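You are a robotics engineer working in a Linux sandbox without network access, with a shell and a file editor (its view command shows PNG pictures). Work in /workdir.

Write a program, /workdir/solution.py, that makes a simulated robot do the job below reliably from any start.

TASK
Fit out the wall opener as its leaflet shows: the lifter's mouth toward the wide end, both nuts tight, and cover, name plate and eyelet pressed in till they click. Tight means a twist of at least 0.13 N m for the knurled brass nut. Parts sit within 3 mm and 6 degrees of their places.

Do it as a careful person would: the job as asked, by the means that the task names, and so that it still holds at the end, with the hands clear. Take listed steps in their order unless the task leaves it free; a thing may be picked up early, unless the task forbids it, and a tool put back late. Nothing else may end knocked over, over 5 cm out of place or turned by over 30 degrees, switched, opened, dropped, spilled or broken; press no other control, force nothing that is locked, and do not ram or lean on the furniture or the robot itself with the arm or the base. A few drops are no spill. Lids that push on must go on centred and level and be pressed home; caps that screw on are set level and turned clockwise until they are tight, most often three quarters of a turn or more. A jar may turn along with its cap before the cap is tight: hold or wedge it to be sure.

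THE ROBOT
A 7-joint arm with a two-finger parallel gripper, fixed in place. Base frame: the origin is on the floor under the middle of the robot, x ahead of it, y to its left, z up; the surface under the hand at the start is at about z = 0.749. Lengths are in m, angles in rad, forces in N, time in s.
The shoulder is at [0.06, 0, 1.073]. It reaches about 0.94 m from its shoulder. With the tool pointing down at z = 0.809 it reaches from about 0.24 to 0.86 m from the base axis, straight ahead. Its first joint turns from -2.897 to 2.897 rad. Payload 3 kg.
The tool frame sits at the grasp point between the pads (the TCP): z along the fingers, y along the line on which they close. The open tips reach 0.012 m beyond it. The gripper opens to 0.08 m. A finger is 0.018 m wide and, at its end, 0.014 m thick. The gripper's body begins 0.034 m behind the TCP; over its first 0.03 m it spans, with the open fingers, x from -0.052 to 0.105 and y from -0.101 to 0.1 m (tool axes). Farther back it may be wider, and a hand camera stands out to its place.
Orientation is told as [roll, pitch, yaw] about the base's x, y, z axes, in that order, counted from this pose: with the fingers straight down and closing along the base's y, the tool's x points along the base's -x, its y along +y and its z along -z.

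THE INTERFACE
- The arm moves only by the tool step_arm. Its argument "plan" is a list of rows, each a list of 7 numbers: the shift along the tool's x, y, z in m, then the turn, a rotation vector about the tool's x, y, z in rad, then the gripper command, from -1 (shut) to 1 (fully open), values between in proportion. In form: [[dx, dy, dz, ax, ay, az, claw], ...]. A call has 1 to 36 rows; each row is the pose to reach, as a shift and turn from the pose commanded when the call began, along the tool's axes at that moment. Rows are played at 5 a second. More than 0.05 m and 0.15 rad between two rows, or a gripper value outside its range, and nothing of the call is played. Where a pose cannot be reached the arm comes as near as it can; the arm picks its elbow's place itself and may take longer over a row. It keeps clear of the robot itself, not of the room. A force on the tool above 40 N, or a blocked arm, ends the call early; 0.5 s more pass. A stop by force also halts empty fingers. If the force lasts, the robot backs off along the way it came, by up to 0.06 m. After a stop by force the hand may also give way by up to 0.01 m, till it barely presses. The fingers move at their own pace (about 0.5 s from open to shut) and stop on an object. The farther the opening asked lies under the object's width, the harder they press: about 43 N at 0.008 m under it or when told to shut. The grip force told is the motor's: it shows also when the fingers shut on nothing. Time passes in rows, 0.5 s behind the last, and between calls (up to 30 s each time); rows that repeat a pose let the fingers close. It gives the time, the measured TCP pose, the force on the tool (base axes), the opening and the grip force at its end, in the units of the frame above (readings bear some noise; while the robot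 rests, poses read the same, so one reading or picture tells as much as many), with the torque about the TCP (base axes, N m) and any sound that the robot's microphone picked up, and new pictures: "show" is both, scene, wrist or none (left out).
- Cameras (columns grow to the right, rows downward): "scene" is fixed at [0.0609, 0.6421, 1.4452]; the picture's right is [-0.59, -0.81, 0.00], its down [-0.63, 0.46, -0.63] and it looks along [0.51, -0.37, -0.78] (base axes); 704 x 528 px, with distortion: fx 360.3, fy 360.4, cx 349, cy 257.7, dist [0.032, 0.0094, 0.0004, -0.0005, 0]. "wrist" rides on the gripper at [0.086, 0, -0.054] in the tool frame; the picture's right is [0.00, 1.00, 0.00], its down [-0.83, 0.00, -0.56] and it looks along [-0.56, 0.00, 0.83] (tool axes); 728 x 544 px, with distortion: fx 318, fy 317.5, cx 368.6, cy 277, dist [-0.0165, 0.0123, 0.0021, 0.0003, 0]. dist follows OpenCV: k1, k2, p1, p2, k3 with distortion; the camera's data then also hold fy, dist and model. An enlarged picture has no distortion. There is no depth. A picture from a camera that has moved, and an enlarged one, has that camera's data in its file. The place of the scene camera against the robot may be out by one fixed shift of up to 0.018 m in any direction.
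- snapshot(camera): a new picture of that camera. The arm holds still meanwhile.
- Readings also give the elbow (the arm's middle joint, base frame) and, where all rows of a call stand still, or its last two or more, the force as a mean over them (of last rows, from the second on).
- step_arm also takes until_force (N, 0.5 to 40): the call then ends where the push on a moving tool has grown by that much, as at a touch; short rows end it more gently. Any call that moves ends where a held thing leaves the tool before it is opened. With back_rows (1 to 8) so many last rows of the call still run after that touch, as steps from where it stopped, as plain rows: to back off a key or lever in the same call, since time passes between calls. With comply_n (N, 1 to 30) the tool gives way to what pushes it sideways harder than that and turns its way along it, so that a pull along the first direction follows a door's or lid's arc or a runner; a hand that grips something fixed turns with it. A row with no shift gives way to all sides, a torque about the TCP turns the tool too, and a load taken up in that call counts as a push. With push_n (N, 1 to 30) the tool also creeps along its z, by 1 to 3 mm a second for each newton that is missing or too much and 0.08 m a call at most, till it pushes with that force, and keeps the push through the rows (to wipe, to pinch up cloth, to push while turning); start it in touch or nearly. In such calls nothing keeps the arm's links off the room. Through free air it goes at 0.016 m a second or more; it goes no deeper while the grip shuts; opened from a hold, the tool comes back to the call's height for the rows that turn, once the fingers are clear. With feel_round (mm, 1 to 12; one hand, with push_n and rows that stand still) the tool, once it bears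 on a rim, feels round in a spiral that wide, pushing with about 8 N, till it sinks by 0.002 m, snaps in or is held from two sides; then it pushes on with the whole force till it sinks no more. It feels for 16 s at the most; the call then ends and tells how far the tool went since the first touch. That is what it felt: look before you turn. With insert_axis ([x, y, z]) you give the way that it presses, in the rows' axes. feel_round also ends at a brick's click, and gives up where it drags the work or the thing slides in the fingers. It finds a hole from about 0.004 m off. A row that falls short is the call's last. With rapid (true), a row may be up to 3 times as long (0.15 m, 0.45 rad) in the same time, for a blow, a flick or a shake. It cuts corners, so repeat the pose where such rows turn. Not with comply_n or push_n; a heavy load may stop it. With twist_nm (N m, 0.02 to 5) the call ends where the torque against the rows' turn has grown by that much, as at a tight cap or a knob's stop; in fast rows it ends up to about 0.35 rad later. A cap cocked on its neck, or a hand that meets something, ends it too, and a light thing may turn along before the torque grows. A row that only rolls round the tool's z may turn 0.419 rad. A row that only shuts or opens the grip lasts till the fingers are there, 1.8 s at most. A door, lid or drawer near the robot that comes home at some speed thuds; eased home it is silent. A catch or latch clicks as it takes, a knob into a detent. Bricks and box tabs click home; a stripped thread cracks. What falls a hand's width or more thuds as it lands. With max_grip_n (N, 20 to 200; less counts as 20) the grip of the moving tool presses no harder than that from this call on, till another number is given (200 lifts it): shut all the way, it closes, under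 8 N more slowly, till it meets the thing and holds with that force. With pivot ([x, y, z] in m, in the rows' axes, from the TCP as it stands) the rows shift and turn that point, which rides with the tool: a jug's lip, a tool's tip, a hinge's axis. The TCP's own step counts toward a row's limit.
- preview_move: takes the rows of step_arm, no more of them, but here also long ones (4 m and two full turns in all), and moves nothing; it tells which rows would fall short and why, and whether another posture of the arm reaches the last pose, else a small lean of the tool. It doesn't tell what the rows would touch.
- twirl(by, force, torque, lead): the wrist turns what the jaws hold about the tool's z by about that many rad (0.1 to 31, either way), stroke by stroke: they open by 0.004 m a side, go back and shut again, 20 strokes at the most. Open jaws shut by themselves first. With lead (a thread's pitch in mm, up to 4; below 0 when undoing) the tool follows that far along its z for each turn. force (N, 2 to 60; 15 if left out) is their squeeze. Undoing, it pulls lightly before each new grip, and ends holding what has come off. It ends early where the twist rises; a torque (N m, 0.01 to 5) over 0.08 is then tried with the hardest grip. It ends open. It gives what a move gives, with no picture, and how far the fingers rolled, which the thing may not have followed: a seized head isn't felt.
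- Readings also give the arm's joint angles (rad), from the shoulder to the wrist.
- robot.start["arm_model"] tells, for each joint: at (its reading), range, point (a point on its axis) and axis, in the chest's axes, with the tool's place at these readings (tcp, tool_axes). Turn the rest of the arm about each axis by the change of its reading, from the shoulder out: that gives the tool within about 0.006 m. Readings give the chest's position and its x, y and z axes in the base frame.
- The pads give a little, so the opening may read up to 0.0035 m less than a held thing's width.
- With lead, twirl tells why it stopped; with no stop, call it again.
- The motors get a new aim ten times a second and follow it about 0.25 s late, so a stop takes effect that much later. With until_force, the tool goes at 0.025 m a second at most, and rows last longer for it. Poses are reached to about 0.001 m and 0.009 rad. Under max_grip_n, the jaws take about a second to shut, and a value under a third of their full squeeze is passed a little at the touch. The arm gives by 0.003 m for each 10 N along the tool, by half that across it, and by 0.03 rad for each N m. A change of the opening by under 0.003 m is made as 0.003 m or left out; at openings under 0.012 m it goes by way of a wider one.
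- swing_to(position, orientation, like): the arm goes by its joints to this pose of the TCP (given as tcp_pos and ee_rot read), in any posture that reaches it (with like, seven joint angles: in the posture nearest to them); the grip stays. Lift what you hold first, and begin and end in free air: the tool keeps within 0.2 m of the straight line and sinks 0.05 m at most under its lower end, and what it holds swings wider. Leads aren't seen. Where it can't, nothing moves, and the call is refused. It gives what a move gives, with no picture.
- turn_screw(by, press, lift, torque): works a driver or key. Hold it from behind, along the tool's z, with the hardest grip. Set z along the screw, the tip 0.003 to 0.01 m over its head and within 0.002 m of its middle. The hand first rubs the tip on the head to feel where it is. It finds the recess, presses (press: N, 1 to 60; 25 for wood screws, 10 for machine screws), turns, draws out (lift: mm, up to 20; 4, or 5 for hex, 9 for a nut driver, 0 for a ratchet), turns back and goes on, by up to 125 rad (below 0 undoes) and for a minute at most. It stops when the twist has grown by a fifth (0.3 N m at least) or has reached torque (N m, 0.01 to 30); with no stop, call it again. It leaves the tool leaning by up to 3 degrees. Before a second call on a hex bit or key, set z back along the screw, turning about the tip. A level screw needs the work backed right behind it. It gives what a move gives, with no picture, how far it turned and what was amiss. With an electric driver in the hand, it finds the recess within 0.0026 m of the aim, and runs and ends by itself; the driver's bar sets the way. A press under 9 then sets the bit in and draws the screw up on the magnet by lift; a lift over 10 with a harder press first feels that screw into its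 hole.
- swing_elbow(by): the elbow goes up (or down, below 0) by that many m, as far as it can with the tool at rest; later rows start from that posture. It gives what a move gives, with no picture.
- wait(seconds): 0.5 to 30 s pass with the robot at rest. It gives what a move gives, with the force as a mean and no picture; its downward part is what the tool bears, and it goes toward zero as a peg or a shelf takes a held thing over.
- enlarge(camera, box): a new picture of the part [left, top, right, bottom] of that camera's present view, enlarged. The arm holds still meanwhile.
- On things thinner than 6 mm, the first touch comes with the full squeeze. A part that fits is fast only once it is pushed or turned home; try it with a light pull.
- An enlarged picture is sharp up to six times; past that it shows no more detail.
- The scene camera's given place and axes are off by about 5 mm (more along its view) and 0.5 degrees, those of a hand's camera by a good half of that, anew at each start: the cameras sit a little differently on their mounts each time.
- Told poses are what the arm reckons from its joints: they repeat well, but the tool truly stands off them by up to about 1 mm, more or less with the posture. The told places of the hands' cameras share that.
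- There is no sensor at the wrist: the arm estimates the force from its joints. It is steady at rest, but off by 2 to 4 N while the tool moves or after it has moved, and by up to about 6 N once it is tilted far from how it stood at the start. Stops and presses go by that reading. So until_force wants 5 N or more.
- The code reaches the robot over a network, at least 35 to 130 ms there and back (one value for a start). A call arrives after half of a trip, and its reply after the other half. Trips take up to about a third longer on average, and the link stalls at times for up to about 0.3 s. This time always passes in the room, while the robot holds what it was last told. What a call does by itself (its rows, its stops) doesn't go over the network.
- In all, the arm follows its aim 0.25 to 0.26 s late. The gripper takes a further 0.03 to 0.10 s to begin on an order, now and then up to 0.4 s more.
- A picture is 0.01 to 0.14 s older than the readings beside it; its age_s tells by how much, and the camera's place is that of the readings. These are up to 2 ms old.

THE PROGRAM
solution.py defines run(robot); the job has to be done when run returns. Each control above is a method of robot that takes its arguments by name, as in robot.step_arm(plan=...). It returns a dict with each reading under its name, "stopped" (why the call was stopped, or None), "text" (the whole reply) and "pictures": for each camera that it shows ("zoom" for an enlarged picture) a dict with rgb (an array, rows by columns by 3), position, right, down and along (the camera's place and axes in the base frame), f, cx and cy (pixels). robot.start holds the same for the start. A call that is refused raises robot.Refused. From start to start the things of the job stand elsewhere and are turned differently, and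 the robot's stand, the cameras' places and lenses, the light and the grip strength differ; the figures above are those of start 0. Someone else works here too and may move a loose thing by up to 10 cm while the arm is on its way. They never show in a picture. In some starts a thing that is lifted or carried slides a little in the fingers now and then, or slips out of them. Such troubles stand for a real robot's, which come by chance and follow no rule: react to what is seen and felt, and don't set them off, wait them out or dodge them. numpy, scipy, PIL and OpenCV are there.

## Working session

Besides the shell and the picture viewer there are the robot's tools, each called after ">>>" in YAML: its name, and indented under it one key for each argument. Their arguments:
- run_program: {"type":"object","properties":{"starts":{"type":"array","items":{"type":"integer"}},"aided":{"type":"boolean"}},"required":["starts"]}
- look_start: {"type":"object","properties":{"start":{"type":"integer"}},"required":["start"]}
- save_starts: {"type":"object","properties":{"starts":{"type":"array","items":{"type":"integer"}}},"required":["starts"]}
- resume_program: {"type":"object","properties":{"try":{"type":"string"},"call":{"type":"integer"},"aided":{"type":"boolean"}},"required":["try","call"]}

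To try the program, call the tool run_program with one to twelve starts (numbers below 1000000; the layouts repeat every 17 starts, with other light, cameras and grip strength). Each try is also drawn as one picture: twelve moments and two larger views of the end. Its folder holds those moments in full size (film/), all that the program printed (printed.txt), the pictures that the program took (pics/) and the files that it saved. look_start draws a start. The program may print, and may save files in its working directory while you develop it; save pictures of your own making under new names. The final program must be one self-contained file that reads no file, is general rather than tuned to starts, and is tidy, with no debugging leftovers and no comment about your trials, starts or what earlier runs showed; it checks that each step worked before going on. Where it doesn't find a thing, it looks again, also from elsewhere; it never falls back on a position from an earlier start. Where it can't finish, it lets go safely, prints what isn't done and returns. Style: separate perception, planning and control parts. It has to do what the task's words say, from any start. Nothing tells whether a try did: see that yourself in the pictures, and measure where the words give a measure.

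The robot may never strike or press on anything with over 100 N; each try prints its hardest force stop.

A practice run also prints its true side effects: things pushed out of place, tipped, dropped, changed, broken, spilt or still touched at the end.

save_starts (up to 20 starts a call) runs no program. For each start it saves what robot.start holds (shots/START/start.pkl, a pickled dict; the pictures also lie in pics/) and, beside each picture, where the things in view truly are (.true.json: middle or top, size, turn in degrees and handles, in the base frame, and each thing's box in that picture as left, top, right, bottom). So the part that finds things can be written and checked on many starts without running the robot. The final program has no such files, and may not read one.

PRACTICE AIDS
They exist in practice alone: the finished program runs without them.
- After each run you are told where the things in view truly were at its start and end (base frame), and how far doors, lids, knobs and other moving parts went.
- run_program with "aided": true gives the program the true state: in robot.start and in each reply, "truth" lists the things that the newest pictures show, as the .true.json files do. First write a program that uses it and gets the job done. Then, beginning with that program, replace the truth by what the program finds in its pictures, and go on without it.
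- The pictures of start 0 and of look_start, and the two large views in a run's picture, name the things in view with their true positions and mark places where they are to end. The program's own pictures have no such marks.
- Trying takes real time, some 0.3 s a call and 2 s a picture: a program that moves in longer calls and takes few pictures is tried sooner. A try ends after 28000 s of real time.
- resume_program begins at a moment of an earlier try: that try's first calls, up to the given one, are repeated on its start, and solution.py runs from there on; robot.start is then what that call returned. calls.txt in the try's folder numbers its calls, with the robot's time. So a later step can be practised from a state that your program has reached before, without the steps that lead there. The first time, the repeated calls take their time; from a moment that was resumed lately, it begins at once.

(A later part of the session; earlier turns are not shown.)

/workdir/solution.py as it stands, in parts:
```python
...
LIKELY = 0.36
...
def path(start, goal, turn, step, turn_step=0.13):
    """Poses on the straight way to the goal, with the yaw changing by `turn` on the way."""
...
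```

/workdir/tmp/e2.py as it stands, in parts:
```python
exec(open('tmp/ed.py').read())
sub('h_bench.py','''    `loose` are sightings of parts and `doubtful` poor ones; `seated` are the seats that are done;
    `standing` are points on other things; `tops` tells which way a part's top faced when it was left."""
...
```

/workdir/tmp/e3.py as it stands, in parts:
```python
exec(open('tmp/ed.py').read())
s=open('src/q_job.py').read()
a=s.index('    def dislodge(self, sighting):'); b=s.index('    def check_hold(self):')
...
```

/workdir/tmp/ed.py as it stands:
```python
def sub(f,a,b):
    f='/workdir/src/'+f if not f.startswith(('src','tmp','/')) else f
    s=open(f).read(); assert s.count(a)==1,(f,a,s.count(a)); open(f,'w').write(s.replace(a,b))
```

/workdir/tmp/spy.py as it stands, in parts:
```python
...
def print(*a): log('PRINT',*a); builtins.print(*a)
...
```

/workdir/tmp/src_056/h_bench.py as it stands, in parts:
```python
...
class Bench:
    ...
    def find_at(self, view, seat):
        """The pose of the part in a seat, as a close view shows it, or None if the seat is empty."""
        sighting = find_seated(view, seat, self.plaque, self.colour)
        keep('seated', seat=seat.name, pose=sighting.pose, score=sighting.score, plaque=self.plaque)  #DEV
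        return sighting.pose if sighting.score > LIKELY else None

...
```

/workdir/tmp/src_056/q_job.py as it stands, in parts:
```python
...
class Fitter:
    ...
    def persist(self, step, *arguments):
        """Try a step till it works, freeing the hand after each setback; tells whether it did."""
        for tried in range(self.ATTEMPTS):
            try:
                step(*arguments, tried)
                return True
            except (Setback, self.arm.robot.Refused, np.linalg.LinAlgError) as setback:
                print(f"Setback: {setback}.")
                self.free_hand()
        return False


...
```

```bash
cd /workdir; cat src/p_arm.py src/o_planner.py
```

```text
# ======================================================================================
# Control
# ======================================================================================

class Setback(Exception):
    """A step did not work as planned, and may be tried again."""


class Arm:
    """Moves the hand through poses in the base frame and keeps its latest reading."""

    MOST_ROWS = 36

    def __init__(self, robot):
        self.robot = robot
        self.kinematics = Kinematics(robot.start)
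        self.clicked = False
        self.note(robot.start)
        self.aim, self.opening = self.pose, self.gap

    def note(self, reading):
        roll, pitch, yaw = reading["ee_rot"]
        self.pose = pose_of(reading["tcp_pos"], yaw, pitch, roll)
        self.last_joint = reading["joint angles"][6]
        self.gap = reading["finger_gap"]
        self.clicked |= any(sound in str(reading.get("heard")) for sound in ("snap", "click"))
        self.stopped = reading.get("stopped") or ""

    def play(self, poses, openings=None, **options):
        """Go through the poses; tells whether the last one was reached without a stop."""
        openings = openings or [self.opening] * len(poses)
        rows = list(zip(poses, np.clip(2 * np.array(openings) / FULL_OPENING - 1, -1, 1).tolist()))
        self.opening = openings[-1]
        for first in range(0, len(rows), self.MOST_ROWS):
            batch = rows[first:first + self.MOST_ROWS]
            origin = inverse(self.aim @ TOOL_IN_HAND)
            plan = [[*twist_of(origin @ pose @ TOOL_IN_HAND).tolist(), claw] for pose, claw in batch]
            try:
                reading = self.robot.step_arm(plan=plan, **options)
            except self.robot.Refused as refusal:
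                raise Setback(f"a move was refused: {refusal}") from refusal
            self.note(reading)
            if any("out of reach" in key for key in reading) and distance(self.pose, batch[-1][0]) > 4 * MM:
                self.stopped = self.stopped or "out of reach"
            self.aim = self.pose if self.stopped else batch[-1][0]
            if self.stopped:
                return False
        return True

    def turn_to(self, goal):
        return self.kinematics.turn(self.pose, self.last_joint, goal)

    def move(self, goal, step=0.03):
        """Go straight to a pose through free air, making up for half of the arm's present miss."""
        self.aim = self.aim @ twist_pose(twist_of(inverse(self.aim) @ self.pose) / 2)
        return self.play(path(self.aim, goal, self.turn_to(goal), step) + [goal])

    def rise(self, height, step=0.02, **options):
        """Go straight up, or down if the height is below zero."""
        start, goal = self.aim, raised(self.aim, height)
        reached = self.play(path(start, goal, 0.0, step) + [goal], **options)
        if not reached:
            self.aim = raised(start, self.pose[2, 3] - start[2, 3])
        return reached

    def push(self, depth, force):
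        """Go down by the depth at most; tells whether something pushed back with this force."""
        return not self.rise(-depth, (2 if force < 20 else 1) * MM, until_force=force)

    def bear_down(self, poses, force, **options):
        """Go through the poses, rising or sinking so as to push straight down with this force."""
        down = -(self.aim @ TOOL_IN_HAND)[2, :3]
        self.play(poses, push_n=force, insert_axis=down.tolist(), **options)
        self.aim = self.pose

    def feel_round(self, force):
        """Bear down and feel round for a hole; tells whether one was felt."""
        self.bear_down([self.aim] * 3, force, feel_round=3)
        return "sank" in self.stopped

    def turn_about(self, axis, angle, **options):
        """Turn clockwise about a nut's axis and sink with its thread; returns how far it turned."""
        start = self.aim
        angles = np.linspace(0, angle, int(angle / 0.14) + 2)[1:]
        self.play([raised(turned_about(axis, -turn, start), -NUT_PITCH * turn / (2 * np.pi))
                   for turn in angles], **options)
        return wrap(yaw_of(start) - yaw_of(self.aim))

    def regrip(self, goal, axis, squeeze):
        """Open, turn back about a nut's axis to the goal and shut again with this squeeze."""
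        angle = wrap(yaw_of(goal) - yaw_of(self.aim))
        back = [turned_about(axis, -turn, goal) for turn in np.linspace(angle, 0, int(abs(angle) / 0.14) + 2)]
        return self.play([self.aim] + back + [goal] * 2, [STROKE_OPENING] * (len(back) + 1) + [0.0] * 2,
                         max_grip_n=squeeze)

    def relax(self):
        """Stop bearing down on what is under the hand."""
        if self.pose[2, 3] - self.aim[2, 3] > 1 * MM:
            self.rise(self.pose[2, 3] - self.aim[2, 3])

    def set_opening(self, opening):
        self.play([self.aim] * 2, [opening] * 2, max_grip_n=200)

    def swing(self, goal):
        """Go by the joints to a pose in free air, ending with the elbow up."""
        posture = self.kinematics.posture(goal, swivel=True)
        if posture is None:
            return False
        try:
            self.note(self.robot.swing_to(
                position=goal[:3, 3].tolist(), like=posture.tolist(),
                orientation=Rotation.from_matrix(goal[:3, :3]).as_euler("xyz").tolist()))
        except self.robot.Refused:
            return False
        self.aim = self.pose if self.stopped else goal
        return not self.stopped


@dataclass(frozen=True)
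class Grip:
    """How the fingers take a part: the width between them and the height of their tips over its
    underside; the hand's yaw and the TCP's place on the part; how unwelcome this grip is; how much
    wider the fingers open; and the range of leans in which it is fit to seat the part."""
    width: float
    tips: float
    yaw: float = 0.0
    x: float = 0.0
    y: float = 0.0
    cost: float = 0.0
    play: float = 11 * MM
    leans: tuple = (-16 * DEG, 45 * DEG)

    def hand(self, lean):
        """The hand's pose in the part's frame, leaning about the line on which the fingers close."""
        height = self.tips + TIP_LENGTH * np.cos(lean) + TIP_HALF_WIDTH * abs(np.sin(lean))
        return pose_of((self.x, self.y, height), self.yaw, lean)

    @property
    def opening(self):
        return self.width + self.play


def with_narrow(*grips):
    """The grips, and each again with the fingers barely open, for cramped places."""
    return [*grips, *(replace(grip, play=5 * MM, cost=grip.cost + 1.5) for grip in grips)]


NO_SEATING = (np.inf, -np.inf)
GRIPS = {
    MAGNET: with_narrow(Grip(25 * MM, 2.5 * MM)),
    COVER: with_narrow(Grip(39.8 * MM, 7.5 * MM)),
    PLATE: with_narrow(*[Grip(26 * MM, 7.5 * MM, yaw, y=y * MM, cost=(y / 9) ** 2)
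                         for yaw in (-np.pi / 2, np.pi / 2) for y in (0, -9, 9, -16, 16)],
                       *[Grip(60 * MM, 7.5 * MM, yaw, x=x * MM, cost=0.8 + abs(x - 3) / 4)
                         for yaw in (0, np.pi) for x in (3, -2, 9)]),
    EYELET: with_narrow(Grip(24 * MM, 9.5 * MM)),
    LIFTER: with_narrow(*[Grip(40 * MM, 7.5 * MM, yaw, x=x * MM, cost=abs(x - 2) / 4)
                          for yaw in (0, np.pi) for x in (2, -5, 9)],
                        *[Grip(30 * MM, 6.3 * MM, yaw, 1.7 * MM, y * MM, 3 + abs(y) / 9, leans=NO_SEATING)
                          for yaw in (-np.pi / 2, np.pi / 2) for y in (0, -8, 8)]),
    NUT: with_narrow(Grip(20.6 * MM, 2.5 * MM)),
}
TURNING_GRIP = Grip(20.6 * MM, 7.5 * MM)
LEANS = np.array([0, 8, -8, 15, -15, 22, -22, 29, -29, 36, 43]) * DEG
RIGHTING_LEANS = np.r_[LEANS, np.array([-33, 50]) * DEG]
STROKE_OPENING = 27 * MM


@dataclass
class Transfer:
    """Hand poses that take a part and that hold it at its goal."""
    grip: Grip
    pick: np.ndarray
    place: np.ndarray
    cost: float


@dataclass
class Stroke:
    """A clockwise turn of the hand about a nut, from the hand pose `start`."""
    start: np.ndarray
    angle: float
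    cost: float


class Planner:
    """Chooses grips and routes that the arm can reach and that keep the hand off everything."""

    LEAST_SLACK, EASY_SLACK = 5 * MM, 35 * MM
    REGRIP_COST = 2.5
    HEADROOM = 12 * MM
    WRIST = 0.07 * unit(box_points((-1, 1), (-1, 1), (-1, 1), 0.4))

    def __init__(self, kinematics, terrain):
        self.kinematics, self.terrain = kinematics, terrain

    def spare(self, pose, opening, room=0.0):
        hand = apply(pose, hand_points(round(opening, 3), room))
        return self.terrain.spare(np.vstack([hand, self.kinematics.wrist(pose) + self.WRIST]))

    def cost(self, pose, opening):
        """How unwelcome a hand pose is; infinite if it is out of reach or meets something."""
        slack = self.kinematics.slack(pose)
        if slack < self.LEAST_SLACK:
            return np.inf
        strain = max(0.0, self.EASY_SLACK - slack) / 0.01
        for room, cramp in ((0.0, np.inf), (1.2 * MM, 4.0), (3 * MM, 1.0)):
            if self.spare(pose, opening, room) < 0:
                return strain + cramp
        return strain

    def holds(self, kind, pose, grip, lean):
        """The (cost, hand pose) pairs that can hold a part at a pose."""
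        yaws = np.arange(0, 360, 6) * DEG if kind.is_round else [0.0]
        hands = [pose @ pose_of(yaw=yaw) @ grip.hand(lean) for yaw in yaws]
        costs = [self.cost(hand, grip.opening) for hand in hands]
        return [(cost, hand) for cost, hand in zip(costs, hands) if np.isfinite(cost)]

    def holder(self, kind, pose):
        """A function of grip and lean that lists the holds of a part at a pose."""
        return functools.cache(functools.partial(self.holds, kind, pose))

    def seater(self, seat, plaque):
        """A function of grip and lean that lists the holds from which a part can be seated."""
        goal = seat.pose(plaque, seat.mouth if seat.kind is MAGNET else seat.home)
        strokes = functools.cache(functools.partial(self.strokes, goal))

        @functools.cache
        def places(grip, lean):
            if not grip.leans[0] <= lean <= grip.leans[1]:
                return []
            if seat.kind is NUT:
                return [(stroke.cost, stroke.start) for stroke in strokes(lean)]
            return self.holds(seat.kind, goal, grip, lean)

        return places

    def transfer(self, kind, picks, places):
        """The best grip and lean with a hold among the picks and one among the places."""
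        winding, posture = self.kinematics.winding, self.kinematics.posture
        ways = [(grip.cost + abs(lean) / (12 * DEG), grip, lean) for grip in GRIPS[kind] for lean in LEANS]
        best = Transfer(None, None, None, np.inf)
        for awkward, grip, lean in sorted(ways, key=lambda way: way[0]):
            if awkward >= best.cost or not picks(grip, lean):
                continue
            holds = sorted(picks(grip, lean), key=lambda hold: hold[0] + self.wound_up(hold[1]))
            options = [(cost + self.strain(pick), pick) for cost, pick in holds[:12]]
            cost1, pick = min(options, key=lambda option: option[0])
            ranked = sorted(((awkward + cost1 + cost2 + 0.2 * abs(winding(pick) - winding(place)), place)
                             for cost2, place in places(grip, lean)), key=lambda option: option[0])
            for cost, place in ranked:
                if cost < best.cost and posture(place) is not None:
                    best = Transfer(grip, pick, place, cost)
        return best

    def wound_up(self, pose):
        """A small cost for a hand that is turned far from its easiest way."""
        return 0.1 * abs(self.kinematics.winding(pose) - 1)

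    def strain(self, pose):
        """What it costs the arm to take up a hand pose: more with the elbow aside."""
        if self.kinematics.posture(pose) is not None:
            return 0.0
        return np.inf if self.kinematics.posture(pose, swivel=True) is None else 1.5

    def free_spots(self, kind, plaque, near, count):
        """Poses on the bench in front of the jig where a part fits, at the nearest few places."""
        ground = ground_points(np.abs(kind.corners).max(0) + 14 * MM)
        places = [plaque @ pose_of((x, y, -PLAQUE_HEIGHT)) for x in np.arange(-0.18, 0.17, 0.03)
                  for y in (-0.135, -0.17, -0.205, -0.24)]
        yaws = [0.0] if kind.is_round else np.arange(0, 360, 45) * DEG
        free = ([place @ pose_of(yaw=yaw) for yaw in yaws
                 if self.terrain.spare(apply(place @ pose_of(yaw=yaw), ground)) > -MM]
                for place in sorted(places, key=lambda place: flat_distance(place, near)))
        return sum(itertools.islice(filter(None, free), count), [])

    def next_transfer(self, seat, plaque, source):
        """How to take a part to its seat or, where that is far harder, to a spot for a new grip.
        Tells whether the transfer ends at the seat; it has no grip if there is no way at all."""
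        kind = seat.kind
        picks, seatings = self.holder(kind, source), self.seater(seat, plaque)
        best = direct = self.transfer(kind, picks, seatings)
        least = direct.cost - self.REGRIP_COST
        for spot in self.free_spots(kind, plaque, source, 4) if least > 0 else []:
            there = self.holder(kind, spot)
            onward = self.transfer(kind, there, seatings).cost
            if onward < least:
                first = self.transfer(kind, picks, there)
                if first.cost + onward < least:
                    best, least = first, first.cost + onward - 0.3
        return best, best is direct

    def strokes(self, nut, lean, step=2 * DEG):
        """The strokes by which the open hand can turn about a nut at this pose."""
        hand = TURNING_GRIP.hand(lean)
        low, high = self.kinematics.limits[6]
        yaws = self.kinematics.azimuth(nut) - np.arange(low + 0.2, high - 0.2, step)
        poses = [pose_of(nut[:3, 3], yaw) @ hand for yaw in yaws]
        slacks = [self.kinematics.slack(pose) for pose in poses]
        free = [slack > 2 * self.LEAST_SLACK and self.spare(pose, STROKE_OPENING) >= 0
                for pose, slack in zip(poses, slacks)]

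        def cramped(k):
            posture = self.kinematics.posture(poses[k])
            return posture is None or abs(posture[6] + self.kinematics.winding(poses[k])) > np.pi / 2

        strokes = []
        runs = itertools.groupby(range(len(poses)), lambda k: free[k])
        for run in [list(run) for is_free, run in runs if is_free]:
            for _ in range(2):
                run = list(itertools.dropwhile(cramped, run))[::-1]
            run = run[:round(70 * DEG / step) + 1]
            if len(run) * step > 16 * DEG:
                angle = (len(run) - 1) * step
                strain = max(0.0, self.EASY_SLACK - min(slacks[k] for k in run)) / 0.02
                strokes.append(Stroke(poses[run[0]], angle, max(0.0, 180 * DEG / angle - 3) + strain))
        return strokes

    def free_turn(self, hand, nut):
        """How far the hand can turn clockwise about a nut and then open."""
        poses = {angle: turned_about(nut, -angle, hand) for angle in np.arange(0, 72, 4) * DEG}
        return max([0.0] + [angle for angle, pose in poses.items() if self.allows(pose, STROKE_OPENING)])

    def allows(self, hand, opening):
        return np.isfinite(self.cost(hand, opening)) and self.kinematics.posture(hand) is not None

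    def easiest(self, hands, opening):
        """Of (cost, hand pose) pairs, the pose that is the easiest to take up, or None."""
        ranked = sorted(((cost + self.cost(hand, opening) + self.wound_up(hand), hand)
                         for cost, hand in hands), key=lambda option: option[0])
        return next((hand for _, hand in ranked if self.allows(hand, opening)), None)

    def fingertips_at(self, point):
        """The hand pose with the shut fingers' tips at a point, or None."""
        return self.easiest([(abs(lean) / (12 * DEG), pose_of(point, yaw, lean)
                              @ pose_of((-np.sign(lean) * TIP_HALF_WIDTH, 0, TIP_LENGTH)))
                             for yaw in np.arange(0, 360, 15) * DEG for lean in LEANS], 0.0)

    def fingertips_on(self, seat, plaque):
        """The hand pose with the shut fingers' tips on top of a seated part, or None."""
        top = seat.pose(plaque, max(seat.home + seat.kind.height, 2 * MM))
        return self.fingertips_at(apply(top, (5 * MM if seat.kind is LIFTER else 0, 0, 0)))

    def way_out(self, kind, plaque, point):
        """A level shift that takes a part at a point away from the plaque, to ground as free as can be."""
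        side = np.sign(apply(inverse(plaque), point)[1]) * plaque[:3, 1]
        shifts = [0.055 * pose_of(yaw=turn * DEG)[:3, :3] @ side for turn in (0, -25, 25, -50, 50, -70, 70)]
        ground = ground_points(kind.radius + 14 * MM) + (*point[:2], self.terrain.table)
        return min(shifts, key=lambda shift: (self.terrain.spares(ground + shift) < -MM).sum())

    def skim(self, hand, shift):
        """Poses that take the shut hand along a level shift, just over whatever is on the way."""
        return [raised(pose, 2 * MM - self.spare(pose, 0.0, 1.2 * MM))
                for pose in [hand, *path(hand, shifted(hand, shift), 0.0, 4 * MM)]]

    def parking(self, kind, plaque, hand, held, opening):
        """A hand pose near `hand` that stands the held part on the bench, as upright as can be, or None."""
        yaws = np.arange(0, 360, 20) * DEG if kind.is_round else [0.0]
        spots = [spot @ pose_of(yaw=yaw) for spot in self.free_spots(kind, plaque, hand, 4) for yaw in yaws]
        winding = self.kinematics.winding

        def risk(way):
            lean, fall = way
            tilt = tilt_of(pose_of(pitch=lean) @ held)
            return max(tilt - 20 * DEG, 0) + 0.1 * tilt + fall * DEG / MM

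        for lean, fall in sorted(itertools.product(RIGHTING_LEANS, np.array([0, 2.5, 5]) * MM), key=risk):
            part = pose_of(pitch=lean) @ held
            lowest = apply(part, kind.corners)[:, 2].min() - fall
            foot = pose_of((*apply(part, kind.middle)[:2], lowest), yaw_of(part))
            hands = [spot @ inverse(foot) @ pose_of(pitch=lean) for spot in spots]
            place = self.easiest([(abs(winding(other) - winding(hand)), other) for other in hands], opening)
            if place is not None:
                return place
        return None

    def righting(self, kind, plaque, pose):
        """How to take a tumbled part and stand it on the bench as upright as can be."""
        ways = []
        yaws = np.arange(0, 360, 8) * DEG if kind.is_round else [0.0]
        for grip, yaw in itertools.product(GRIPS[kind], yaws):
            waist = pose @ pose_of((grip.x, grip.y, kind.waist), grip.yaw + yaw)
            roll = np.arcsin(waist[2, 1])
            for lean in RIGHTING_LEANS if abs(roll) < 22 * DEG else []:
                hand = pose_of(waist[:3, 3], yaw_of(waist), roll=roll) @ pose_of(pitch=lean)
                held = inverse(hand) @ pose
                after = min((pose_of(pitch=other) @ held for other in RIGHTING_LEANS), key=tilt_of)
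                awkward = (grip.cost + np.ptp(apply(after, kind.corners)[:, 2]) / (15 * MM)
                           + (4 * max(tilt_of(after), 18 * DEG) + abs(roll) + 0.2 * abs(lean)) / (6 * DEG))
                for (depth, shallow), aside in itertools.product(((7, 0.0), (4, 0.5), (2, 2.0)), (0, -6, 6)):
                    ways.append((awkward + shallow + abs(aside) / 6, grip,
                                 hand @ pose_of((aside * MM, 0, TIP_LENGTH - depth * MM))))
        best = Transfer(None, None, None, np.inf)
        for awkward, grip, pick in sorted(ways, key=lambda way: way[0]):
            if awkward >= best.cost:
                break
            cost = awkward + self.cost(raised(pick, -0.5 * MM), grip.opening)
            if cost < best.cost and self.kinematics.posture(pick) is not None:
                best = Transfer(grip, pick, None, cost)
        if best.grip is not None:
            best.place = self.parking(kind, plaque, best.pick, inverse(best.pick) @ pose, best.grip.opening)
        return best

    def best_stroke(self, nut):
        """The easiest stroke about a nut at this pose, or None."""
        options = [(stroke.cost + abs(lean) / (12 * DEG), stroke)
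                   for lean in LEANS for stroke in self.strokes(nut, lean)]
        return min(options, key=lambda option: option[0])[1] if options else None

    def route(self, start, goal, turn, opening, load):
        """Poses from above the start to above the goal, as low as is clear for the hand and for `load`,
        points in the hand's frame. The hand turns on the way, or at a place where the arm has the reach."""
        level = max(start[2, 3], goal[2, 3])
        start, goal = raised(start, level - start[2, 3]), raised(goal, level - goal[2, 3])
        inward = unit((self.kinematics.shoulder - goal[:3, 3]) * [1, 1, 0])
        ways = [(0.0, [(start, goal, turn)])]
        for share, detour in ((0.0, 0.0), (0.3, 0.0), (0.7, 0.0), (1.0, 0.0), (1.0, 0.06), (1.0, 0.13)):
            place = start[:3, 3] + share * (goal[:3, 3] - start[:3, 3]) + detour * inward
            before, after = (shifted(pose, place - pose[:3, 3]) for pose in (start, goal))
            ways.append((detour, [(start, before, 0.0), (before, after, turn), (after, goal, 0.0)]))
        options = []
        for detour, legs in ways:
            poses = [start] + [pose for leg in legs for pose in path(*leg, 8 * MM, 0.06)]
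            spare = min(min(self.spare(pose, opening, 1.2 * MM), self.terrain.spare(apply(pose, load)))
                        for pose in poses)
            lift = max(0.0, self.HEADROOM - spare)
            short = max(0.0, 8 * MM - min(self.kinematics.slack(raised(pose, lift)) for pose in poses))
            rows = [start] + [pose for leg in legs for pose in [*path(*leg, 0.025), leg[1]]]
            options.append((lift + 20 * short + detour / 2 + 0.1 * MM * len(poses),
                            [raised(pose, lift) for pose in rows]))
        return min(options, key=lambda option: option[0])[1]
```

```bash
cd /workdir; cat src/a_geometry.py src/b_models.py
```

```text
import contextlib
import functools
import itertools
from dataclasses import dataclass, replace

import cv2
import numpy as np
from scipy.optimize import least_squares
from scipy.spatial import ConvexHull, cKDTree
from scipy.spatial.transform import Rotation

MM = 1e-3
DEG = np.pi / 180
UP = np.array([0.0, 0.0, 1.0])


# ======================================================================================
# Geometry: poses are 4 x 4 matrices
# ======================================================================================

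def pose_of(position=(0, 0, 0), yaw=0.0, pitch=0.0, roll=0.0):
    pose = np.eye(4)
    pose[:3, :3] = Rotation.from_euler("xyz", [roll, pitch, yaw]).as_matrix()
    pose[:3, 3] = position
    return pose


def twist_pose(twist):
    """The pose given by a shift and a rotation vector."""
    pose = np.eye(4)
    pose[:3, :3] = Rotation.from_rotvec(twist[3:6]).as_matrix()
    pose[:3, 3] = twist[:3]
    return pose


def twist_of(pose):
    return np.r_[pose[:3, 3], Rotation.from_matrix(pose[:3, :3]).as_rotvec()]


def inverse(pose):
    result = np.eye(4)
    result[:3, :3] = pose[:3, :3].T
    result[:3, 3] = -pose[:3, :3].T @ pose[:3, 3]
    return result


def apply(pose, points):
    return np.asarray(points) @ pose[:3, :3].T + pose[:3, 3]


def shifted(pose, shift):
    result = pose.copy()
    result[:3, 3] += shift
    return result


def raised(pose, height):
    return shifted(pose, (0, 0, height))


def turned_about(axis, angle, pose):
    """The pose turned about the z of another pose."""
    return axis @ pose_of(yaw=angle) @ inverse(axis) @ pose


def yaw_of(pose):
    return np.arctan2(-pose[0, 1], pose[1, 1])


def tilt_of(pose):
    return np.arccos(np.clip(pose[2, 2], -1, 1))


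def wrap(angle):
    return (angle + np.pi) % (2 * np.pi) - np.pi


def unit(vectors):
    return vectors / (np.linalg.norm(vectors, axis=-1, keepdims=True) + 1e-12)


def distance(a, b):
    return np.linalg.norm(a[:3, 3] - b[:3, 3])


def flat_distance(a, b):
    return np.linalg.norm(a[:2, 3] - b[:2, 3])


def meeting_point(eyes, points):
    """The point that lies nearest to most of the rays from the eyes through the points."""
    rays = unit(points - eyes)
    return least_squares(lambda point: np.cross(point - eyes, rays).ravel(), points.mean(0),
                         loss="cauchy", f_scale=2 * MM).x


def circle(radius, x=0.0, sides=36):
    angles = np.arange(sides) * 2 * np.pi / sides
    return np.c_[x + radius * np.cos(angles), radius * np.sin(angles)]


def at_height(outline, z):
    return np.c_[outline, np.full(len(outline), z)]


def mirrored(half):
    """The anticlockwise outline whose half at y > 0 is given, from +x to -x."""
    half = np.array(half, float)
    return np.vstack([half, half[::-1] * [1, -1]])


def along_segment(a, b, spacing):
    count = max(1, round(np.linalg.norm(b - a) / spacing))
    return a + ((np.arange(count) + 0.5) / count)[:, None] * (b - a)


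class Solid:
    """A convex body, from its corners in mm: face planes and points along its edges."""

    def __init__(self, *corners, crease=30 * DEG, spacing=1.5 * MM):
        hull = ConvexHull(np.vstack(corners) * MM)
        self.corners = hull.points[hull.vertices]
        self.planes = np.unique(hull.equations.round(7), axis=0)
        rows = []
        for face, (simplex, neighbours) in enumerate(zip(hull.simplices, hull.neighbors)):
            for k, other in enumerate(neighbours):
                n1, n2 = hull.equations[face, :3], hull.equations[other, :3]
                if other > face and n1 @ n2 < 0.9999:
                    a, b = hull.points[np.delete(simplex, k)]
                    rows += [np.r_[p, unit(b - a), n1, n2] for p in along_segment(a, b, spacing)]
        self.points, self.tangents, self.normals1, self.normals2 = np.hsplit(np.array(rows), 4)
        self.sharp = (self.normals1 * self.normals2).sum(1) < np.cos(crease)

    def edges(self, eye):
        """Rows of point, tangent and polarity for the silhouette and the creases facing the eye."""
        front1 = ((eye - self.points) * self.normals1).sum(1) > 0
        front2 = ((eye - self.points) * self.normals2).sum(1) > 0
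        seen = (front1 != front2) | (front1 & self.sharp)
        return np.c_[self.points[seen], self.tangents[seen], np.zeros(seen.sum())]

    def hides(self, points, eye, margin):
        """Which of the points lie behind or in this body, grown by the margin."""
        outside = points @ self.planes[:, :3].T + self.planes[:, 3] - margin
        rate = (eye - points) @ self.planes[:, :3].T
        crossing = -outside / np.where(np.abs(rate) < 1e-12, 1e-12, rate)
        enter = np.where(rate < 0, crossing, 0).max(1)
        leave = np.where(rate >= 0, crossing, 1).min(1)
        return np.maximum(enter, 0) < leave


def line(corners, polarity, spacing=1.5):
    """Edge rows of a line through corners in mm; polarity 1 means darker on its left."""
    corners = np.array(corners, float)
    return np.array([np.r_[point * MM, unit(b - a), polarity] for a, b in zip(corners, corners[1:])
                     for point in along_segment(a, b, spacing)])


def rim(outline, z, polarity, spacing=1.5):
    """Edge rows of a level, anticlockwise outline; polarity 1 means darker inside, seen from above."""
    return line(at_height(np.vstack([outline, outline[:1]]), z), polarity, spacing)


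class Shape:
    """What a thing looks like: convex bodies and the rims on their faces."""

    def __init__(self, solids, rims=()):
        self.solids = solids
        self.rims = np.vstack([np.empty((0, 7)), *rims])

    def edges(self, eye):
        rows = np.vstack([self.rims] + [solid.edges(eye) for solid in self.solids])
        return rows[~self.hides(rows[:, :3], eye, -0.1 * MM)]

    def hides(self, points, eye, margin):
        hidden = np.zeros(len(points), bool)
        for solid in self.solids:
            hidden |= solid.hides(points, eye, margin)
        return hidden


def turned(*profile, x=0.0, **options):
    """A round body from (radius, height) pairs in mm."""
    return Solid(*[at_height(circle(radius, x), z) for radius, z in profile], **options)


def block(xs, ys, zs):
    return Solid(np.array(list(itertools.product(xs, ys, zs)), float))


# ======================================================================================
# Models of the kit and the hand (mm). A part's origin is the middle of its underside.
# The plaque's origin lies in its top face, with x toward the wide end.
# ======================================================================================

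def inset(outline, width):
    edges = unit(np.roll(outline, -1, 0) - outline)
    after = np.c_[-edges[:, 1], edges[:, 0]]
    before = np.roll(after, 1, 0)
    return outline + width * (after + before) / (1 + (after * before).sum(1))[:, None]


def chamfered(outline, height, chamfer, **options):
    ends = inset(outline, chamfer)
    return Solid(at_height(ends, 0), at_height(outline, chamfer), at_height(outline, height - chamfer),
                 at_height(ends, height), **options)


def across_y(profile, half_width):
    """Corners of an (x, z) profile drawn out to both sides along y."""
    profile = np.array(profile, float)
    return np.vstack([np.insert(profile, 1, y, axis=1) for y in (-half_width, half_width)])


SILHOUETTE_ONLY = np.pi

PLAQUE_OUTLINE = mirrored([
    (140.3, 0.5), (140, 13), (139, 27), (137.4, 36), (134.8, 46), (131.6, 53.2), (126.8, 58.9),
    (120.4, 63.7), (114, 66.6), (105, 69.3), (98, 70.7), (84, 72.2), (75, 72.3), (65, 71.6),
    (53.6, 70), (36.8, 66.4), (21.4, 61.8), (8.8, 57.4), (-17.8, 46.6), (-36.4, 38), (-42, 34.6),
    (-47.8, 29.2), (-55.4, 27.4), (-70, 26), (-84, 24.5), (-93, 23.8), (-101.2, 24.1),
    (-108.6, 28.2), (-115.2, 32.8), (-120.8, 35), (-129.4, 34.8), (-136, 29.4), (-138.8, 23.1),
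    (-140, 14), (-140.3, 0.5)]) - [0.3, 0]
PLAQUE_HEIGHT = 28.8 * MM
JIG_OUTLINE, JIG_HEIGHT = mirrored([(161, 91), (-161, 91)]), 18 * MM
POCKET_X, SLOT_X, HOLE_X, STUD_XS, STUD_TOP = 52, 108, -117.1, (0, -72), 14
SLOT_OUTLINE = mirrored([(13.4, 30.4), (-3.8, 30.4), (-13.4, 20.8)]) + [SLOT_X, 0]
PLAQUE = Shape([turned((3, 0), (3, STUD_TOP), x=x, crease=SILHOUETTE_ONLY) for x in STUD_XS],
               [rim(PLAQUE_OUTLINE, -0.5, -1, 4), rim(SLOT_OUTLINE, -0.7, 1),
                rim(circle(20.45, POCKET_X, 72), -0.7, 1), rim(circle(7.35, HOLE_X), -0.5, 1)])

SLAB = Shape([block((-140, 140), (-72, 72), (-20, -0.8))])

PLATE_OUTLINE = mirrored([(13, 30), (-3.7, 30), (-13, 20.7)])
LIFTER_CORNERS = np.vstack([circle(12.4, 36.1, 24), circle(12.4, -36.1, 24),
                            mirrored([(13.9, 21.2), (-13.9, 21.2)])])
LIFTER_OUTLINE = LIFTER_CORNERS[ConvexHull(LIFTER_CORNERS).vertices]
HOOD = [(13, 3), (13, 24), (2, 24), (-7, 19.4), (-13.2, 9.6), (-13.2, 3)]


@dataclass(eq=False)
class Kind:
    """A kind of part. Its colour is the mean and spread of `tints` against the bench;
    `shows_top` tells whether its shape lets top and underside be told apart."""
    name: str
    shape: Shape
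    colour: tuple
    is_round: bool = True
    shows_top: bool = False

    def __post_init__(self):
        self.corners = np.vstack([solid.corners for solid in self.shape.solids])
        self.radius = np.linalg.norm(self.corners[:, :2], axis=1).max()
        self.height = self.corners[:, 2].max()
        self.middle = np.array([0, 0, self.height / 2])
        self.waist = (self.shape.solids[-1].corners[:, 2].min() + self.height) / 2
        outline = ConvexHull(self.corners[:, :2])
        self.area, self.inner_radius = outline.volume, -outline.equations[:, 2].max()


BRASS = ((0, 0.33, -0.6), (0.9, 0.18, 0.28))
MAGNET = Kind("magnet", Shape([turned((11.5, 0), (12.5, 1.1), (12.5, 8.6), (11.4, 9.8))]),
              ((0.25, 0.15, 0.13), (0.7, 0.08, 0.12)))
COVER = Kind("cover", Shape([turned((19, 0), (19.95, 1), (19.95, 13.6), (19.45, 14.7), (18.8, 15.3),
                                    crease=SILHOUETTE_ONLY)]),
             ((-0.55, 0.37, 0.02), (0.35, 0.1, 0.08)))
PLATE = Kind("name plate", Shape([chamfered(PLATE_OUTLINE, 14, 0.7)]),
             ((-0.4, -0.17, -0.05), (0.3, 0.1, 0.09)), is_round=False)
EYELET = Kind("eyelet", Shape([turned((7, 0), (7, 8)), turned((12, 8), (12, 16))],
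                              [rim(circle(4.4, 0, 24), 16, 1), rim(circle(4.4, 0, 24), 0, -1)]),
              BRASS, shows_top=True)
LIFTER = Kind("lifter",
              Shape([chamfered(LIFTER_OUTLINE, 5, 0.5, crease=SILHOUETTE_ONLY),
                     Solid(across_y(HOOD, 20), crease=SILHOUETTE_ONLY)],
                    [rim(circle(3.6, x, 16), 5, 0) for x in (-36, 36)]),
              ((-0.85, 0.19, 0.11), (0.4, 0.08, 0.09)), is_round=False, shows_top=True)
NUT = Kind("nut", Shape([turned((9.35, 0), (10.35, 3.2), (10.35, 15.4), (8.1, 16.7), (3, 17))],
                       [rim(circle(3.3, 0, 24), 0, -1)]), BRASS, shows_top=True)
KINDS = (MAGNET, COVER, PLATE, EYELET, LIFTER, NUT)
NUT_PITCH = 1 * MM


@dataclass(frozen=True)
class Seat:
    """A part's place on the plaque: the height of its underside as it enters, and at home."""
    name: str
    kind: Kind
    x: float
    mouth: float
    home: float

    @property
    def clicks(self):
        return self.kind in (COVER, PLATE, EYELET)

    def pose(self, plaque, height):
        return plaque @ pose_of((self.x, 0, height))


LEAFLET = [Seat(name, kind, x * MM, mouth * MM, home * MM) for name, kind, x, mouth, home in (
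    ("magnet", MAGNET, POCKET_X, -2, -15),
    ("cover", COVER, POCKET_X, 0, -5),
    ("name plate", PLATE, SLOT_X, 0, -5),
    ("eyelet", EYELET, HOLE_X, 0, -8),
    ("lifter", LIFTER, np.mean(STUD_XS), STUD_TOP, 0),
    ("first nut", NUT, STUD_XS[0], STUD_TOP, 5.7),
    ("second nut", NUT, STUD_XS[1], STUD_TOP, 5.7))]

FULL_OPENING = 80 * MM


def finger_shape(gap):
    """The fingers at an opening, in the hand's frame."""
    solids = []
    for side in (-1, 1):
        inner = side * gap / MM / 2
        solids.append(block((-10, 10), (inner - side, inner + side * 15), (-12.5, 9)))
        solids.append(Solid(np.array([(x, inner + side * y, z) for x in (-12, 12)
                                      for y, z in ((7, 6), (15, 6), (7, 45), (30, 34), (30, 45))], float)))
    return Shape(solids)


# The edges of the fully open fingers that the hand camera sees, in the hand's frame.
FINGER_MARKS = Shape([], [
    line(np.array(corners) * [1, side, 1], -side * polarity, 0.7) for side in (-1, 1)
    for corners, polarity in (([(-9, 41, -9.2), (-9, 48.3, -9.2)], 1),
                              ([(-9, 49.15, -8), (-9, 49.15, 4.5)], 1),
                              ([(-9, 54, -8), (-9, 54, 4.5)], 0),
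                              ([(-7, 48.5, 5.5), (7, 48.5, 5.5)], 1),
                              ([(9, 47.5, 5.5), (9, 41, 5.5)], 1))])
```

```bash
cd /workdir; python - <<'E'
exec(open('tmp/ed.py').read())
sub('h_bench.py','''        """The pose of the part in a seat, as a close view shows it, or None if the seat is empty."""
''','''        """The pose of the part in a seat, as a close view shows it, or None if the seat is empty.
        Colour counts for less here, as the hand's shadow falls on the part."""
''')
sub('h_bench.py','return sighting.pose if sighting.score > LIKELY else None','return sighting.pose if sighting.edges * np.sqrt(sighting.colour) > LIKELY else None')
sub('q_job.py','except (Setback, self.arm.robot.Refused, np.linalg.LinAlgError) as setback:','except (Setback, self.arm.robot.Refused, ValueError, cv2.error) as setback:')
E
python - <<'E'
import glob,re,numpy as np,os
rows=[]
for r in sorted(glob.glob('/workdir/runs/0[2-5]*')):
    f=r+'/log.txt'
    if not os.path.exists(f): continue
    last=None
    for l in open(f):
        m=re.match(r'PLAN (?:right )?(\D+?) (True|False|Grip)',l)
        if m: last=m.group(1)
        m=re.match(r'seated \[(.*)\] (\S+) (\S+) (\S+)',l)
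        if m:
            a,s,c=map(float,m.groups()[1:]); rows.append((r[14:],last,np.sqrt(max(a,0)*s),c))
for k in sorted(set(r[1] for r in rows),key=str):
    R=[r for r in rows if r[1]==k]
    sc=np.array([r[2]*np.sqrt(r[3]) for r in R])
    print(k,len(R),np.histogram(sc,[0,.1,.2,.25,.3,.33,.36,.4,.45,.5,.55,.65,1])[0])
E
./final.sh; python tmp/unused.py; cp solution.py tmp/final_058.py; rm -rf tmp/src_058; cp -r src tmp/src_058
```

```text
None 11 [4 6 0 0 0 0 0 0 0 0 0 1]
cover 156 [  2  18  17  15   0   0   0   0   0   0   1 103]
eyelet 88 [32  1  0  0  0  0  0  0  0  0  0 55]
first nut 174 [ 12   6   0   0   0   0   0   0   0   0   3 153]
lifter 89 [38  0  0  0  0  0  0  1  0  2 21 27]
magnet 188 [14 93  2  1  0  0  0  0  0  0  4 74]
name plate 144 [61  0  0  0  0  0  1  1  1  2 23 55]
second nut 181 [ 30   1   1   0   0   0   0   0   0   0   0 149]
  2159  12676 105405 solution.py
1d5575e11b8c34b82f1cfbcc3c936e00  solution.py
unused ['_', '__init__', '__post_init__']
undefined []
```

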